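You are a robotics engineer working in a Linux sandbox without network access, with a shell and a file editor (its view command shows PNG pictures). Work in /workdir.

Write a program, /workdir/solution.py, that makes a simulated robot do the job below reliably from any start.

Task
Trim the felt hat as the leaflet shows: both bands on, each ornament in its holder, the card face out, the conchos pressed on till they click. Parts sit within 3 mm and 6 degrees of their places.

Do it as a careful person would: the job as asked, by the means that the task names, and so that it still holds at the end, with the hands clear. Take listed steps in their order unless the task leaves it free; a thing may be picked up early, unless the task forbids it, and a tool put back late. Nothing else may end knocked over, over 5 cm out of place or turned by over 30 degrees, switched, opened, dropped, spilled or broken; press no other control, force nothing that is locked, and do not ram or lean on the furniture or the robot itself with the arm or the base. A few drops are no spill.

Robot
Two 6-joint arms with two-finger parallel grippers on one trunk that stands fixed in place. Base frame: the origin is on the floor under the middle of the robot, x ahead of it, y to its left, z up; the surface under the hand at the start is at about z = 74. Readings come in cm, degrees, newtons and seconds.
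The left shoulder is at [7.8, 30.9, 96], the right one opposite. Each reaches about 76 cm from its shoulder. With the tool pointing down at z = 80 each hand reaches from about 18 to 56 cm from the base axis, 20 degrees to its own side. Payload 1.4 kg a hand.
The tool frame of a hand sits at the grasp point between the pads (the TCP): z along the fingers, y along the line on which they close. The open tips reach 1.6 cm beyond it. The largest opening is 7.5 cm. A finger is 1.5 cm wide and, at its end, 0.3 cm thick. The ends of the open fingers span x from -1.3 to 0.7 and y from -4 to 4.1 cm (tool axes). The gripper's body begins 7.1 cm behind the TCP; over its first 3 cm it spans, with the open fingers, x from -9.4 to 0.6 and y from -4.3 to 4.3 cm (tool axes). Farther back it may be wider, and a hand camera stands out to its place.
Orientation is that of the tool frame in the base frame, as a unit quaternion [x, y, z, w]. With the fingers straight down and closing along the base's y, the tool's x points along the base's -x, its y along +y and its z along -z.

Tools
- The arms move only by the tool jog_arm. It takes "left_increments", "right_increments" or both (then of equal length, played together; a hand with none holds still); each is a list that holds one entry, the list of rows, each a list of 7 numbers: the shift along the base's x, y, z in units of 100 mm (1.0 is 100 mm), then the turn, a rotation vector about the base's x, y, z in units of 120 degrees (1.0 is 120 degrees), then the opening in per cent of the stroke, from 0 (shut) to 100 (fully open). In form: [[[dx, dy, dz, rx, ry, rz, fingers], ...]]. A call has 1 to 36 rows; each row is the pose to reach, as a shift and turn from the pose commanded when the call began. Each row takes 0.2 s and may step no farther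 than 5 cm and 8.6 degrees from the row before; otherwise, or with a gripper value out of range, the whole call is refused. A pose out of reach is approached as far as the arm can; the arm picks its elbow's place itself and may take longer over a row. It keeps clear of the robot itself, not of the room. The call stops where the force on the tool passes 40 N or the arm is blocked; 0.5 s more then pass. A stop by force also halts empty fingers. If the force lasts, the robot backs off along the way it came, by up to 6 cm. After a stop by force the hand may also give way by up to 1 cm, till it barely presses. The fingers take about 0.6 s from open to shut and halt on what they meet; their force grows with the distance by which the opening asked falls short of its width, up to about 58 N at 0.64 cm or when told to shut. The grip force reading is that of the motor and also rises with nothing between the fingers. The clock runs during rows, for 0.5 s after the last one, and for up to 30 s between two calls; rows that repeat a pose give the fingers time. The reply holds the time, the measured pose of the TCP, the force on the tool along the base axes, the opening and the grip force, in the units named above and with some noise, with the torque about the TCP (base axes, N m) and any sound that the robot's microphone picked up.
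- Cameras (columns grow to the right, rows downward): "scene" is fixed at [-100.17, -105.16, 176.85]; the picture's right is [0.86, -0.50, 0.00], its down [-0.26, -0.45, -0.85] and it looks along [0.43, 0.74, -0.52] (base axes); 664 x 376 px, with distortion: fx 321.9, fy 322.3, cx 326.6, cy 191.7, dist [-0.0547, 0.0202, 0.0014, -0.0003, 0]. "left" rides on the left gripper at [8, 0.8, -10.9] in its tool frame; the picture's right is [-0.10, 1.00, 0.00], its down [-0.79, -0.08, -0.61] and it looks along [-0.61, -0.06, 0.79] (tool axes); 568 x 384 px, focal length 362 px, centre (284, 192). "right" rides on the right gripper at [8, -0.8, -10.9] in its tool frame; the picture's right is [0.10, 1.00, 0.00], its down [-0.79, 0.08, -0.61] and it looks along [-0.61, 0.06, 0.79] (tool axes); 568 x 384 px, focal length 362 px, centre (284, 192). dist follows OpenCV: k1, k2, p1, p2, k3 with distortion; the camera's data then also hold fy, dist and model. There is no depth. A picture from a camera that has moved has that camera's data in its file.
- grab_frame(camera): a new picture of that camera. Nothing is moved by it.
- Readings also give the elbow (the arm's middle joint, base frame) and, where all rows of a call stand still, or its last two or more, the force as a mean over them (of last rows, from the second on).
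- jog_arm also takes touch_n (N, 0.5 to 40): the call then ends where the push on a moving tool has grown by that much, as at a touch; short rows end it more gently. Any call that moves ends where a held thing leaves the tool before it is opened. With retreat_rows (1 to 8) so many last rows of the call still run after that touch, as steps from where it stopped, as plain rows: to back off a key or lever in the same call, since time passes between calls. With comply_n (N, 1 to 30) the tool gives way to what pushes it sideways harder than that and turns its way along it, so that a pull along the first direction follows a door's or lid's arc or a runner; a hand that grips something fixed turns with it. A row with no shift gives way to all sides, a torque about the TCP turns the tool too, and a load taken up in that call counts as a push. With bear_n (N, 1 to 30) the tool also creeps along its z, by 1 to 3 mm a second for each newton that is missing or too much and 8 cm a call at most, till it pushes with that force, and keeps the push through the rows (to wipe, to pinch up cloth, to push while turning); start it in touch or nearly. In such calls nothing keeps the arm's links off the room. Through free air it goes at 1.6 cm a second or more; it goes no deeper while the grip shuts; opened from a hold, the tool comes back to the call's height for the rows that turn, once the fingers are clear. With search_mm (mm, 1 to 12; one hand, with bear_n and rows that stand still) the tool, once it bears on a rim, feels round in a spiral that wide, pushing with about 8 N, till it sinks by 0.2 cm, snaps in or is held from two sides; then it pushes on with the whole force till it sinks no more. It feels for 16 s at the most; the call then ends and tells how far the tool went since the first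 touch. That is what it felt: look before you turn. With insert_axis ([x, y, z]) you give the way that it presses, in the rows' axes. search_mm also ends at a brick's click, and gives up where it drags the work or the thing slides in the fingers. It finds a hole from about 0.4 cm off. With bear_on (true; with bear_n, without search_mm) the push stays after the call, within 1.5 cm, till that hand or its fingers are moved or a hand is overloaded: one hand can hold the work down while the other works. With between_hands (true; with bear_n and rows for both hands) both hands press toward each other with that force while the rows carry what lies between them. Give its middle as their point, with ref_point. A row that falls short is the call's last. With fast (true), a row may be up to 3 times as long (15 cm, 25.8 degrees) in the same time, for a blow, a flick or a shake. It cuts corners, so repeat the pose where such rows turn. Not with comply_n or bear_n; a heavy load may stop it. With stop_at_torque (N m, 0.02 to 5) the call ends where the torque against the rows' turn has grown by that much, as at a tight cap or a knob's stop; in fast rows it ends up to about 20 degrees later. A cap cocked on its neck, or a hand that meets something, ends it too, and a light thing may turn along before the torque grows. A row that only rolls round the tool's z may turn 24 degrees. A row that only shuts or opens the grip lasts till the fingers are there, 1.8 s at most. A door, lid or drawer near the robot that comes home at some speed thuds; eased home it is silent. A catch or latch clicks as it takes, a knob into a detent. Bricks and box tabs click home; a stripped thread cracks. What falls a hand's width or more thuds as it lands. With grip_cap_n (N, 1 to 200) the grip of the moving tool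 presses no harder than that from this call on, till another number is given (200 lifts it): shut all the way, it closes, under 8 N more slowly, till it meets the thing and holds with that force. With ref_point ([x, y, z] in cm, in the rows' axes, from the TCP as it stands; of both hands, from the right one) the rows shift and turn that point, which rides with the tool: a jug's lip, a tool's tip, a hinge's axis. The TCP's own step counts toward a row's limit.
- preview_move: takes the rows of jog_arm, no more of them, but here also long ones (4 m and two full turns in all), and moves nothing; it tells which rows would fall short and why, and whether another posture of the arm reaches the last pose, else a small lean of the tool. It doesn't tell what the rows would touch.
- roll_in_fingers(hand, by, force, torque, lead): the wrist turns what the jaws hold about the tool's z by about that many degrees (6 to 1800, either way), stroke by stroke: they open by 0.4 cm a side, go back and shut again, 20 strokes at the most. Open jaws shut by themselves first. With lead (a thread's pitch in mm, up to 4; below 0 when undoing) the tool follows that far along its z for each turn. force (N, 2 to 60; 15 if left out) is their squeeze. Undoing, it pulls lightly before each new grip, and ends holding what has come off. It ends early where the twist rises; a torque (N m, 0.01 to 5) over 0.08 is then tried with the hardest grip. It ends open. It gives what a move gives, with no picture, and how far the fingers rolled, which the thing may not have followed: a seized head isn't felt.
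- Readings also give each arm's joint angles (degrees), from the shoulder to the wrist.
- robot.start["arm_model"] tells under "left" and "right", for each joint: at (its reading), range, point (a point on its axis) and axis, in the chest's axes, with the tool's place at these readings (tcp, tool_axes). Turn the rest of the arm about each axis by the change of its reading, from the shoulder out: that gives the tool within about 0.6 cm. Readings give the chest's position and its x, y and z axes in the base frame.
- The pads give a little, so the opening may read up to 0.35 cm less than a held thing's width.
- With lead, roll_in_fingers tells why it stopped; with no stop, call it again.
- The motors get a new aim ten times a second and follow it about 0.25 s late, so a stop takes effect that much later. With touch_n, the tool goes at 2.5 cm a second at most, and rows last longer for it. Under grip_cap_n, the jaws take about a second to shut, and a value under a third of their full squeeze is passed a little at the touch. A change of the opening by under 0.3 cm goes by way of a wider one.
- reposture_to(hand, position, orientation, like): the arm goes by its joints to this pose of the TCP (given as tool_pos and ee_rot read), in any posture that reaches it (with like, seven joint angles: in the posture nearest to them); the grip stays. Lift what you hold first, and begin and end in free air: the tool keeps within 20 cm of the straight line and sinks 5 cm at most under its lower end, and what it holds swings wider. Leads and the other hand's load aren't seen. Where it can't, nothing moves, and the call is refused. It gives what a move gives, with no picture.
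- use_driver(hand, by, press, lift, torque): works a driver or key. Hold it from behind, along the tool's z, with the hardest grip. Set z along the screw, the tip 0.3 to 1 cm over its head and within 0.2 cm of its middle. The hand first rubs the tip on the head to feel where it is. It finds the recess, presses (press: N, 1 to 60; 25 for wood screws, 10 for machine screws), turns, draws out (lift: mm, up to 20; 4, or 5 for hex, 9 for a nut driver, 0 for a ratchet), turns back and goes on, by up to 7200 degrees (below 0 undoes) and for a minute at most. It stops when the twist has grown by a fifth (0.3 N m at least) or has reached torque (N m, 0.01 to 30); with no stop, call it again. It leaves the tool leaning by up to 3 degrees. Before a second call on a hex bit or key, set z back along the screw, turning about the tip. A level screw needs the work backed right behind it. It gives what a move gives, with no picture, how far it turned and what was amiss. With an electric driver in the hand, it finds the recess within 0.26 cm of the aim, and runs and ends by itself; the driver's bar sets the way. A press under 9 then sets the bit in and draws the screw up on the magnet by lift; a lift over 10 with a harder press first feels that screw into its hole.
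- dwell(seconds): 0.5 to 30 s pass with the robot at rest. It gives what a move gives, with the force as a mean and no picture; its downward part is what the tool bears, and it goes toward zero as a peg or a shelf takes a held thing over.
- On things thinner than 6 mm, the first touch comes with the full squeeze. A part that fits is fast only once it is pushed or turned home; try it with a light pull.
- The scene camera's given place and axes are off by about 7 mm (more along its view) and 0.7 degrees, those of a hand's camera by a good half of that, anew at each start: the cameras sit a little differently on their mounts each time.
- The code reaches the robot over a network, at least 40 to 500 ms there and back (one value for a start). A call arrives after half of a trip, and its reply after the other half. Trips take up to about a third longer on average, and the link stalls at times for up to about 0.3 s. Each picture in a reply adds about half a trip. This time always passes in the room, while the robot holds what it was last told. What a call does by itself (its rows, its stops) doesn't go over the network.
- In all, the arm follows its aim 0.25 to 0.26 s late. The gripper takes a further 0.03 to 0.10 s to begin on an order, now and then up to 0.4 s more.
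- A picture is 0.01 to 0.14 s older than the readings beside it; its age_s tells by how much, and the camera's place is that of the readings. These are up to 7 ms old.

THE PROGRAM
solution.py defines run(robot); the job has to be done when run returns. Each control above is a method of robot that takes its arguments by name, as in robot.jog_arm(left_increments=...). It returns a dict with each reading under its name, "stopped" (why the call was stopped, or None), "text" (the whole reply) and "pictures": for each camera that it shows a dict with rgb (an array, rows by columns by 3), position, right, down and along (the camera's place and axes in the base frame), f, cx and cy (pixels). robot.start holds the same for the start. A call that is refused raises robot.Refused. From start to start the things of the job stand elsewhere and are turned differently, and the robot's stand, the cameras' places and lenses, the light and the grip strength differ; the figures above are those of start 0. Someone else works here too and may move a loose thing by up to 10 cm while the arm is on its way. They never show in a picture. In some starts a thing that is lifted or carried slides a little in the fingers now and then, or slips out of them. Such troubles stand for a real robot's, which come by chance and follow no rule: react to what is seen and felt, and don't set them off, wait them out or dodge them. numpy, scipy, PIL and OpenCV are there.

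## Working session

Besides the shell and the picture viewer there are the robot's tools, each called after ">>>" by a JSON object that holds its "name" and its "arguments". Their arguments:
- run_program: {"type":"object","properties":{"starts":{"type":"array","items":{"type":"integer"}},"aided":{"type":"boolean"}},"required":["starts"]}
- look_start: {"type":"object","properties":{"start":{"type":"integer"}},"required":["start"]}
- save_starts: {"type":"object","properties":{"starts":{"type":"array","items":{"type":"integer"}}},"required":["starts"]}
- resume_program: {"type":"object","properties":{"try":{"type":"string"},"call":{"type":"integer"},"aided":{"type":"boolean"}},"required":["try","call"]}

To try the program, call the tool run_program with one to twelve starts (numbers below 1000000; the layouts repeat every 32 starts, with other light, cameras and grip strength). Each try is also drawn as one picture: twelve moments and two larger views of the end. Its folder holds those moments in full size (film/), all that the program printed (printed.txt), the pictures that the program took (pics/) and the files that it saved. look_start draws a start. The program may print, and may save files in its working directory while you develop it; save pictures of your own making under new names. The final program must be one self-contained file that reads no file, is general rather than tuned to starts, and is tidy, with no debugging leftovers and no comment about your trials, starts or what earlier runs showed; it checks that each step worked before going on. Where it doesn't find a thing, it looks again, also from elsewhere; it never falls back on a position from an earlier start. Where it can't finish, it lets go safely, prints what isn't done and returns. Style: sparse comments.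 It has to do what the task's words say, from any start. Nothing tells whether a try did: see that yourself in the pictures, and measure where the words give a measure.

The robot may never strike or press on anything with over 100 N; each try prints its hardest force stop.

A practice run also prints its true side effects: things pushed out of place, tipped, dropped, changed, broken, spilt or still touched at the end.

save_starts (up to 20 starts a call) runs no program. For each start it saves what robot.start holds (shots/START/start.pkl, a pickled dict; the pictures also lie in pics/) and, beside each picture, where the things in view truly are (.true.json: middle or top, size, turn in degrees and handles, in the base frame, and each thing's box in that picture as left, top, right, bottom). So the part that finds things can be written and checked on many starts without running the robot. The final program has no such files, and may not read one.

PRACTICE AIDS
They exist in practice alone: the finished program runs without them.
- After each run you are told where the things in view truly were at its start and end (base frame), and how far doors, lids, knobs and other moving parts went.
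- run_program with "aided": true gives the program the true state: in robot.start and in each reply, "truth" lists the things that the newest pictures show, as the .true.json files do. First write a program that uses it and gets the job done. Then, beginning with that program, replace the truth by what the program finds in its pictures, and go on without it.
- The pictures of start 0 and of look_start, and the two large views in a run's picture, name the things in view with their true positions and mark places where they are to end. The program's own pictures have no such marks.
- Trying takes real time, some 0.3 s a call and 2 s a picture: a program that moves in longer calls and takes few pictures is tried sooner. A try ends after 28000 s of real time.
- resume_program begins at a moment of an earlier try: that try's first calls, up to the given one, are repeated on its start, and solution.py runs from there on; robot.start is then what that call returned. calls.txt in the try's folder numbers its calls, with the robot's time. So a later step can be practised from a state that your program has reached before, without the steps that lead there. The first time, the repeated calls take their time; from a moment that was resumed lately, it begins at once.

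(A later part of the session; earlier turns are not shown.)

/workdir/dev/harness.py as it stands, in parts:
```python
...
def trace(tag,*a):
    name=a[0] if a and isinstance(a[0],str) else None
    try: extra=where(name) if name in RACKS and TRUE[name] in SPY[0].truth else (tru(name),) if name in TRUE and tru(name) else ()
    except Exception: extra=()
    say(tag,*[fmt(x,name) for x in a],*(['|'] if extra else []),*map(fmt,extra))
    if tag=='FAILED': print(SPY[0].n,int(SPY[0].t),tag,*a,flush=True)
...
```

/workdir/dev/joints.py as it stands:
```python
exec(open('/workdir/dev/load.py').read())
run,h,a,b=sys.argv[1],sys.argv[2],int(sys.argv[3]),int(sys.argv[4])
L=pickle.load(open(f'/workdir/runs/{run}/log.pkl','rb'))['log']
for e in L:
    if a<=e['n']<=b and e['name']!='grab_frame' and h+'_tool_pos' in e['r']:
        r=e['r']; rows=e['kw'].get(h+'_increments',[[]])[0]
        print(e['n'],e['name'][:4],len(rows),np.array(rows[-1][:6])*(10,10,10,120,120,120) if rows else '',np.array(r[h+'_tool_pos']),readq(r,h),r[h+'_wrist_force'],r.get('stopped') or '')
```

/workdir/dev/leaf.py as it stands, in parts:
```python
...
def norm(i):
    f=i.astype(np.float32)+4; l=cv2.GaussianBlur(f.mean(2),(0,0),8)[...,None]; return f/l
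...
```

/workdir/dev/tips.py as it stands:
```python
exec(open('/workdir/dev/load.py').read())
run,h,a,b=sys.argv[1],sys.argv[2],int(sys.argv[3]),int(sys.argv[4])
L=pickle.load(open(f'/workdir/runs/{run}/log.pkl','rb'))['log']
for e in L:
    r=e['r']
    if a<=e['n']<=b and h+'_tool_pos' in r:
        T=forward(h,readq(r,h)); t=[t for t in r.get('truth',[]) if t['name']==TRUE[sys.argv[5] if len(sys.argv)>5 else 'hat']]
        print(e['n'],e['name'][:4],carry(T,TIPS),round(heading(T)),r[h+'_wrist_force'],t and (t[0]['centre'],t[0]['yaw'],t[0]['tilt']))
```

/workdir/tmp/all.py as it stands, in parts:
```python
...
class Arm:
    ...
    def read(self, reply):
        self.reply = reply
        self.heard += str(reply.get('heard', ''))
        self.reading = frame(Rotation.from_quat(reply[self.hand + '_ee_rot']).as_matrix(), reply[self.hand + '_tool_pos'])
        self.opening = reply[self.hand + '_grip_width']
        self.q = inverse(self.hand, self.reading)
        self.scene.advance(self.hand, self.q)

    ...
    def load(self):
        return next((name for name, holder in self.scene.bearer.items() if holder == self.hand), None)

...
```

```bash
cd /workdir && export OMP_NUM_THREADS=1 && python3 dev/tips.py 035_start235 left 294 305 "leather band"; python3 dev/joints.py 035_start235 left 294 305; awk -F'[][ ]' '$2>=395 && $2<=428' runs/035_start224/trace.txt | cut -c1-200;  awk -F'[][ ]' '$2>=1108 && $2<=1128' runs/035_start224/trace.txt | cut -c1-200
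```

```text
294 jog_ [37.67  0.43 82.23] 129 [-0.4, -0.4, 1.6] ([31.2, -7.1, 82.0], -81.0, 1)
295 jog_ [37.46  0.47 82.3 ] 129 [0.6, 1.0, -0.7] ([31.1, -7.0, 82.0], -81.0, 1)
297 jog_ [37.51  0.64 80.95] 129 [-3.4, 5.7, -0.7] ([31.1, -6.8, 80.6], -81.0, 2)
298 jog_ [37.55  0.6  80.99] 129 [1.8, -0.4, -2.6] ([31.2, -6.8, 80.6], -81.0, 2)
299 jog_ [37.44  0.68 81.1 ] 130 [2.1, -1.0, -3.3] ([31.0, -6.7, 80.3], -82.0, 3)
300 jog_ [36.87  0.51 83.55] 130 [-0.4, 0.8, -3.0] ([30.6, -6.5, 81.2], -84.0, 13)
301 jog_ [36.82  0.7  89.12] 130 [-0.1, -0.7, -3.1] ([31.3, -6.7, 85.6], -80.0, 22)
303 jog_ [20.26  2.28 90.06] 120 [0.0, -1.6, 1.4] ([28.9, -8.6, 81.8], -64.0, 40)
304 jog_ [20.11  2.21 90.06] 120 [1.2, -1.9, 1.5] ([28.9, -8.6, 81.8], -64.0, 40)
294 jog_ 8 [ 0.5   0.61 -4.3   1.48 -0.52 -0.22] [37.56  0.43 83.53] [-45.04  47.97  69.42  59.09   3.45  -5.68] [-0.4, -0.4, 1.6] 
295 jog_ 1 [-0.33 -0.51  1.36 -1.36  0.37  0.1 ] [37.36  0.47 83.6 ] [-45.09  47.93  69.38  59.57   3.19  -5.72] [0.6, 1.0, -0.7] 
297 jog_ 1 [ 0.44  0.08 -2.31  1.52 -0.38 -0.  ] [37.42  0.61 82.25] [-45.13  49.87  69.2   58.88   3.78  -5.66] [-3.4, 5.7, -0.7] 
298 jog_ 1 [-0.02 -0.55  2.17 -2.35 -0.79  0.93] [37.45  0.58 82.29] [-45.09  49.67  69.42  58.6    3.75  -5.45] [1.8, -0.4, -2.6] 
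299 jog_ 2 [0. 0. 0. 0. 0. 0.] [37.35  0.66 82.4 ] [-44.95  49.56  69.37  59.01   3.43  -5.07] [2.1, -1.0, -3.3] 
300 jog_ 5 [-0.42  0.05  2.85  0.4  -0.22  0.12] [36.8   0.49 84.85] [-45.37  47.88  66.74  63.78   2.92  -4.47] [-0.4, 0.8, -3.0] 
301 jog_ 14 [-0.22  0.34  5.58 -0.09  0.63 -0.16] [36.76  0.67 90.42] [-45.18  46.66  56.25  76.01   2.72  -4.64] [-0.1, -0.7, -3.1] 
303 jog_ 10 [-17.25   2.3   -1.1   -3.32   4.99 -10.31] [20.25  2.39 91.36] [-61.43  15.32 101.75  58.33  -2.03   1.3 ] [0.0, -1.6, 1.4] 
304 jog_ 2 [0. 0. 0. 0. 0. 0.] [20.11  2.33 91.35] [-61.51  15.37 101.74  58.37  -2.34   1.55] [1.2, -1.9, 1.5] 
[397 923s] dip card [[ 0.66  0.03 -0.62]
[399 924s] look card leather 0/31 hat 14/19 | [ 0.11 -9.43  4.9 ] 1.00 10 76.10
[399 924s] slid card [[ 0.01  0.08 -0.4 ]
[401 927s] look card leather 17/33 hat 15/19 | [-0.09 -9.41  4.8 ] 1.00 10 76.00
[401 927s] slid card [[-0.14  0.06 -0.42]
[402 929s] sink card [[ 0.03 -0.03 -0.78]
[403 930s] sink card [[ 0.08  0.08 -0.91]
[404 931s] sink card [[ 0.15  0.05 -1.25]
[405 931s] look card leather 16/32 hat 14/19 | [ 0.32 -9.36  3.7 ] 0.00 2 75.10
[406 934s] release card [-0.11  0.06  0.19  0.12 -0.71 -0.09] | [ 0.61 -9.39  3.5 ] 0.00 2 75.00
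[408 938s] sight card None [ 0.  0. -0.  0.  0.  0.] | [ 0.59 -9.59  3.3 ] 0.00 4 74.80
[408 938s] sight card None [ 0.  0. -0.  0.  0.  0.] | [ 0.59 -9.59  3.3 ] 0.00 4 74.80
[410 938s] sight card None [ 0.  0. -0.  0.  0.  0.] | [ 0.59 -9.59  3.3 ] 0.00 4 74.80
[410 938s] FAILED card the card is not seated | [ 0.59 -9.59  3.3 ] 0.00 4 74.80
[411 946s] sight card None [0.  0.  0.7 0.  0.  0. ] | [ 0.59 -9.59  3.3 ] 0.00 4 74.80
[411 946s] sight card None [0.  0.  0.7 0.  0.  0. ] | [ 0.59 -9.59  3.3 ] 0.00 4 74.80
[416 960s] sight card leather 89/121 pick bo 0/32 card 14/22 hat 41/45 [ 0.13 -0.04  0.89 -1.19  8.66  5.08] | [ 0.59 -9.59  3.3 ] 0.00 4 74.80
[425 964s] plan card 7.60 -0.00 10.00 5.20 0 0 0.00 | [ 0.59 -9.59  3.3 ] 0.00 4 74.80
[425 964s] FAILED card there is no free way | [ 0.59 -9.59  3.3 ] 0.00 4 74.80
[426 983s] sight card None [ 0.  -0.   0.7  0.   0.   0. ] | [ 0.59 -9.59  3.3 ] 0.00 4 74.80
[426 983s] sight card None [ 0.  -0.   0.7  0.   0.   0. ] | [ 0.59 -9.59  3.3 ] 0.00 4 74.80
[1112 2047s] peck flower (0 0) 0 [-0.17 -0.17 -1.4 ] | [-3.63 -8.95  6.8 ] -4.00 1 75.80
[1113 2047s] look flower leather 66/135 pick bo 0/60 hat 23/24 | [-3.63 -8.95  6.8 ] -4.00 1 75.80
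[1113 2047s] in flower [-0.11 -0.04 -1.39] | [-3.63 -8.95  6.8 ] -4.00 1 75.80
[1115 2053s] release flower [-0.02 -0.05  0.17  0.31  1.04  0.1 ] | [-3.53 -8.97  5.8 ] -4.00 1 74.80
[1117 2057s] sight flower None [0. 0. 0. 0. 0. 0.] | [-3.24 -9.02  5.8 ] -5.00 5 74.70
[1117 2057s] sight flower None [0. 0. 0. 0. 0. 0.] | [-3.24 -9.02  5.8 ] -5.00 5 74.70
[1117 2057s] sight flower None [0. 0. 0. 0. 0. 0.] | [-3.24 -9.02  5.8 ] -5.00 5 74.70
[1117 2057s] FAILED flower the flower is not seated | [-3.24 -9.02  5.8 ] -5.00 5 74.70
[1121 2066s] sight flower feather 49/52 flower 0/20 [-26.64  30.69   0.06  -0.11   0.04  -5.87] | [-3.24 -9.02  5.8 ] -5.00 5 74.70
[1123 2071s] sight flower feather 49/56 flower 0/22 [-26.64  30.68   0.06  -0.11   0.04  -5.86] | [-3.24 -9.02  5.8 ] -5.00 5 74.70
[1125 2077s] sight flower feather 42/47 flower 0/22 hat 25/29 [-26.64  30.67   0.06  -0.11   0.04  -5.86] | [-3.24 -9.02  5.8 ] -5.00 5 74.70
[1125 2077s] FAILED flower the flower has fallen | [-3.24 -9.02  5.8 ] -5.00 5 74.70
[1128 2084s] sight red feather 43/50 red 57/68 [-37.43  27.99   0.07  -1.19   1.07  -1.84] | [-39.22  25.35   6.9 ] -10.00 2 74.80
[1128 2084s] FAILED red the left hand cannot bring the red to its holder | [-39.22  25.35   6.9 ] -10.00 2 74.80
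```

```bash
cd /workdir && export OMP_NUM_THREADS=1 && cat > dev/jumps.py <<'E'
import pickle,glob,sys,numpy as np
np.set_printoptions(precision=1,suppress=True)
for f in sorted(sum((glob.glob('/workdir/runs/%s_*/log.pkl'%r) for r in sys.argv[1:]),[])):
    try: L=pickle.load(open(f,'rb'))['log']
    except Exception as e: print(f,e); continue
    last={}
    for e in L:
        for t in e['r'].get('truth') or []:
            n=t['name']
            if n in ('western felt hat','feather board','hat pick board'):
                c=np.r_[t['centre'][:2],t['yaw']]
                if n in last and np.linalg.norm((c-last[n][0])[:2])>.7:
                    r=e['r']; z=[(h[0],np.array(r[h+'_tool_pos'])) for h in ('left','right') if h+'_tool_pos' in r and h+'_increments' in e['kw']]
                    if not (n=='western felt hat' and z and z[0][1][2]<82.5 and int(f.split('start')[1].split('/')[0])%32 in (0,11,20,21)): print(f.split('/')[3],last[n][1],e['n'],n[:12],last[n][0],c-last[n][0],*[x for y in z for x in y])
                last[n]=(c,e['n'])
E
timeout 500 python3 dev/jumps.py 031 032 033 035
```

```text
032_start128 857 858 feather boar [ 37.5  13.  -90. ] [-2.1  1.4 -2. ] l [46.1  5.7 87.5]
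032_start128 859 860 feather boar [ 35.4  14.4 -92. ] [-2.2 -2.6 -9. ] l [31.1 -8.3 91.1]
032_start145 26 27 western felt [ 42.5  -4.  -90. ] [1.9 3.  0. ] r [ 41.  -18.9  88.9]
032_start148 511 512 hat pick boa [ 42.6 -51.  -90. ] [-2.7 -0.4  1. ] r [ 51.6 -48.4  83.3]
032_start148 513 514 hat pick boa [ 39.9 -51.4 -89. ] [-0.6  0.9  2. ] r [ 36.7 -32.4  86.7]
032_start148 568 569 hat pick boa [ 39.3 -50.5 -87. ] [-2.3  0.3  0. ] r [ 48.9 -52.1  82.5]
032_start148 570 571 hat pick boa [ 37.  -50.2 -87. ] [-1.9  0.  -2. ] r [ 40.6 -33.4  86.6]
033_start169 1113 1114 western felt [ 39.2  -9.2 -88. ] [-0.9 -1.2  2. ] l [18.2 -7.9 79.1]
033_start169 1865 1866 western felt [ 38.3 -10.4 -86. ] [ 0.8 -0.6 -3. ] r [ 17.6 -16.3  94.6]
033_start171 194 195 western felt [ 30.6  -5.6 -81. ] [1.9 1.  0. ] l [38.2 -1.6 90. ]
033_start174 286 287 western felt [ 35.2  -9.1 -91. ] [ 0.4 -0.7  0. ] l [27.  13.1 78.9]
033_start180 634 635 hat pick boa [ 42.5 -51.  -90. ] [-2.  -0.3  0. ] r [ 52.  -48.4  83.2]
033_start180 636 637 hat pick boa [ 40.5 -51.3 -90. ] [-0.5  0.6  2. ] r [ 36.1 -30.6  86.5]
033_start180 694 695 hat pick boa [ 40.  -50.7 -88. ] [0.8 0.3 0. ] r [ 53.2 -52.2  83. ]
033_start180 695 696 hat pick boa [ 40.8 -50.4 -88. ] [-1.   0.3  1. ] r [ 48.7 -51.4  82.9]
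033_start180 884 885 feather boar [ 42.5  13.  -90. ] [1.1 0.1 4. ] l [55.  15.9 87.5]
033_start180 885 886 feather boar [ 43.6  13.1 -86. ] [-4.3 -1.2  5. ] l [50.6 15.5 86.4]
033_start180 887 888 western felt [ 41.1 -18.2 -90. ] [-5.2 -9.  17. ] l [38.9 -4.3 88.7]
033_start180 887 888 feather boar [ 39.3  11.9 -81. ] [-11.6 -14.3 -24. ] l [38.9 -4.3 88.7]
033_start180 887 888 hat pick boa [ 39.8 -50.1 -87. ] [ 0.3 -5.3  3. ] l [38.9 -4.3 88.7]
033_start180 889 890 feather boar [  27.7   -2.4 -105. ] [ 1.1 -2.4 16. ] l [39.4 -3.9 92.4]
033_start180 890 891 feather boar [ 28.8  -4.8 -89. ] [-7.5 47.9 -7. ] l [ 26.8  43.9 100.7]
033_start180 891 892 feather boar [ 21.3  43.1 -96. ] [ 13.8 -16.6 -45. ] l [29.  -3.1 99.9]
033_start181 543 544 hat pick boa [ 42.9 -38.6 -94. ] [-2.2 -0.3  1. ] r [ 52.1 -36.3  82.2]
033_start181 545 546 western felt [ 44.   -9.1 -87. ] [-0.1  0.8 -1. ] r [ 38.1 -19.5  86.2]
033_start181 545 546 hat pick boa [ 40.7 -38.9 -93. ] [-1.1  1.8  6. ] r [ 38.1 -19.5  86.2]
033_start184 608 609 western felt [ 47.2 -18.  -92. ] [-2.8  2.4 -1. ] r [ 51.4 -20.5  81.1]
035_start224 1044 1045 hat pick boa [ 37.6 -49.9 -85. ] [ 1.  -0.3  0. ] r [ 51.1 -51.4  83.6]
035_start235 300 301 western felt [ 31.2  -6.6 -84. ] [0.8 0.5 0. ] l [36.8  0.7 90.4]
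035_start246 165 166 feather boar [ 41.7  18.1 -86. ] [ 1.   0.3 -1. ] l [50.2 23.8 78.9]
035_start248 672 673 feather boar [ 38.8  14.5 -89. ] [-2.5 -0.8  5. ] l [63.4 14.  80.9]
035_start248 904 905 western felt [ 47.1 -17.8 -93. ] [-2.7  2.3  0. ] r [ 51.5 -20.3  81.2]
035_start250 620 621 feather boar [ 40.8  17.1 -90. ] [0.2 0.9 3. ] l [57.2  6.6 76. ]
035_start250 885 886 feather boar [ 41.   18.1 -87. ] [ 0.6 -1.8  7. ] l [54.6  9.1 90.4]
035_start250 886 887 feather boar [ 41.6  16.3 -80. ] [ 0.2 -1.5  6. ] l [55.1  9.1 92. ]
035_start250 887 888 feather boar [ 41.8  14.8 -74. ] [-5.1 -1.5 15. ] l [50.9 11.2 91.6]
035_start250 889 890 western felt [ 47.6 -13.9 -90. ] [ 0.  -0.8  1. ] l [41.1 -3.2 91.1]
035_start250 889 890 feather boar [ 36.7  13.3 -59. ] [ -9.1 -10.5 -13. ] l [41.1 -3.2 91.1]
035_start250 891 892 feather boar [ 27.6   2.8 -72. ] [ 0.3 -6.  26. ] l [41.6 -2.8 95.4]
035_start250 892 893 feather boar [ 27.9  -3.2 -46. ] [11.4 12.3 -8. ] l [54.1  8.8 91. ]
035_start251 441 442 western felt [ 42.6 -18.9 -89. ] [-0.8  1.1  0. ] r [ 48.  -24.1  80.6]
```

```bash
cd /workdir && export OMP_NUM_THREADS=1 && cat > tmp/x.py <<'E'
import pickle,glob,re,numpy as np
for d in sorted(glob.glob('/workdir/runs/03[235]_*')):
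    tr=open(d+'/trace.txt').read(); L=pickle.load(open(d+'/log.pkl','rb'))['log']; E={e['n']:e for e in L}
    for nm,tn in (('leather band','leather hat band'),):
      for m,pl in zip(re.finditer(r'\[(\d+) \d+s\] release %s (\S+)'%nm,tr),re.findall(r'plan %s (\w+ \[.*?\] \S+ \S+)'%nm,tr)[-1:]):
        n=int(m[1]); out=[]
        for k in range(n+1,n+4):
            e=E[k]; h='left' if 'left_increments' in e['kw'] else 'right'
            t=[t for t in e['r'].get('truth',[]) if t['name']==tn]
            out.append((e['r'].get(h+'_grip_width'),t and t[0]['centre'][2],t and t[0]['tilt']))
        print(d[-12:],m[2],pl,out)
E
python3 tmp/x.py
```

```text
032_start128 5.60 right [9.63 0.98 2.93] -82.52 7.80 [(0.89, 75.9, 0), (0.89, 75.9, 0), (0.89, 75.9, 0)]
032_start145 5.20 left [-9.63  0.95  3.03] -99.13 20.85 [(0.85, 75.9, 0), (0.85, 75.9, 0), (0.85, 75.9, 0)]
032_start148 5.60 right [9.63 0.98 2.93] -82.52 7.80 [(0.86, 75.9, 0), (0.86, 75.9, 0), (0.86, 75.9, 0)]
033_start166 5.40 left [ 4.02 -7.58  3.03] -156.83 20.85 [(0.91, 75.9, 0), (0.91, 75.9, 0), (0.91, 75.9, 0)]
033_start169 5.40 right [4.18 7.52 3.01] -17.26 32.50 [(0.77, 75.9, 0), (0.77, 75.9, 0), (0.77, 75.9, 0)]
033_start171 5.40 left [-1.91  8.18  2.93] -170.14 7.80 [(0.98, 80.2, 4), (0.99, 81.2, 12), (0.97, 75.9, 0)]
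033_start172 5.60 left [-5.91  6.6   3.01] -151.68 32.50 [(0.97, 75.9, 0), (0.97, 75.9, 0), (0.97, 75.9, 0)]
033_start174 5.40 right [4.18 7.52 3.01] -17.26 32.50 [(0.96, 75.9, 0), (0.96, 75.9, 0), (0.96, 75.9, 0)]
033_start175 5.40 right [9.63 0.98 2.93] -82.52 7.80 [(0.92, 79.7, 8), (0.93, 75.9, 0), (0.93, 75.9, 0)]
033_start180 5.60 right [9.63 0.98 2.93] -82.52 7.80 [(0.87, 75.9, 0), (0.87, 75.9, 0), (0.87, 75.9, 0)]
033_start181 5.40 left [-8.35  4.22  3.03] -125.99 20.85 [(0.78, 75.9, 0), (0.78, 75.9, 0), (0.78, 75.9, 0)]
033_start183 5.40 right [-7.17  5.62  2.95] 42.69 11.65 [(0.93, 75.9, 0), (0.93, 75.9, 0), (0.93, 75.9, 0)]
033_start184 5.60 right [9.63 0.98 2.93] -82.52 7.80 [(0.87, 75.9, 0), (0.87, 75.9, 0), (0.87, 75.9, 0)]
033_start185 5.20 right [9.63 0.95 3.03] -80.87 20.85 [(0.85, 75.9, 0), (0.85, 75.9, 0), (0.85, 75.9, 0)]
033_start190 4.80 right [7.39 5.4  3.01] -40.01 32.50 [(1.01, 75.9, 0), (1.01, 75.9, 0), (1.01, 75.9, 0)]
035_start224 5.60 right [9.63 0.98 2.93] -82.52 7.80 [(0.84, 75.9, 0), (0.84, 75.9, 0), (0.84, 75.9, 0)]
035_start231 5.40 right [7.15 5.62 3.03] -41.57 20.85 [(0.98, 76.0, 0), (0.98, 76.0, 0), (0.98, 76.0, 0)]
035_start235 5.40 left [-5.62  6.8   2.93] -148.47 7.80 [(0.83, 80.3, 3), (0.84, 81.2, 13), (0.88, 85.6, 22)]
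035_start237 5.40 left [-8.35  4.22  3.03] -125.99 20.85 [(0.8, 75.9, 0), (0.8, 75.9, 0), (0.8, 75.9, 0)]
035_start240 5.40 left [-7.14  5.65  2.93] -136.77 7.80 [(0.83, 75.9, 0), (0.83, 75.9, 0), (0.83, 75.9, 0)]
035_start244 5.40 right [ 3.85 -7.65  2.93] 20.47 7.80 [(0.98, 75.9, 0), (0.98, 75.9, 0), (0.98, 75.9, 0)]
035_start246 5.20 right [9.63 0.95 3.03] -80.87 20.85 [(1.03, 75.9, 0), (1.03, 75.9, 0), (1.03, 75.9, 0)]
035_start248 5.60 right [9.63 0.98 2.93] -82.52 7.80 [(0.91, 75.9, 0), (0.91, 75.9, 0), (0.91, 75.9, 0)]
035_start250 5.40 right [9.63 0.95 3.03] -80.87 20.85 [(0.85, 75.9, 0), (0.85, 75.9, 0), (0.85, 75.9, 0)]
035_start251 5.60 right [9.63 0.98 2.93] -82.52 7.80 [(0.86, 79.5, 9), (0.86, 75.9, 0), (0.86, 75.9, 0)]
035_start252 5.80 right [9.19 2.67 2.93] -68.82 7.80 [(0.88, 75.9, 0), (0.88, 75.9, 0), (0.88, 75.9, 0)]
035_start255 5.40 left [-8.35  4.25  2.93] -124.34 7.80 [(0.82, 79.2, 9), (0.82, 75.9, 0), (0.82, 75.9, 0)]
```

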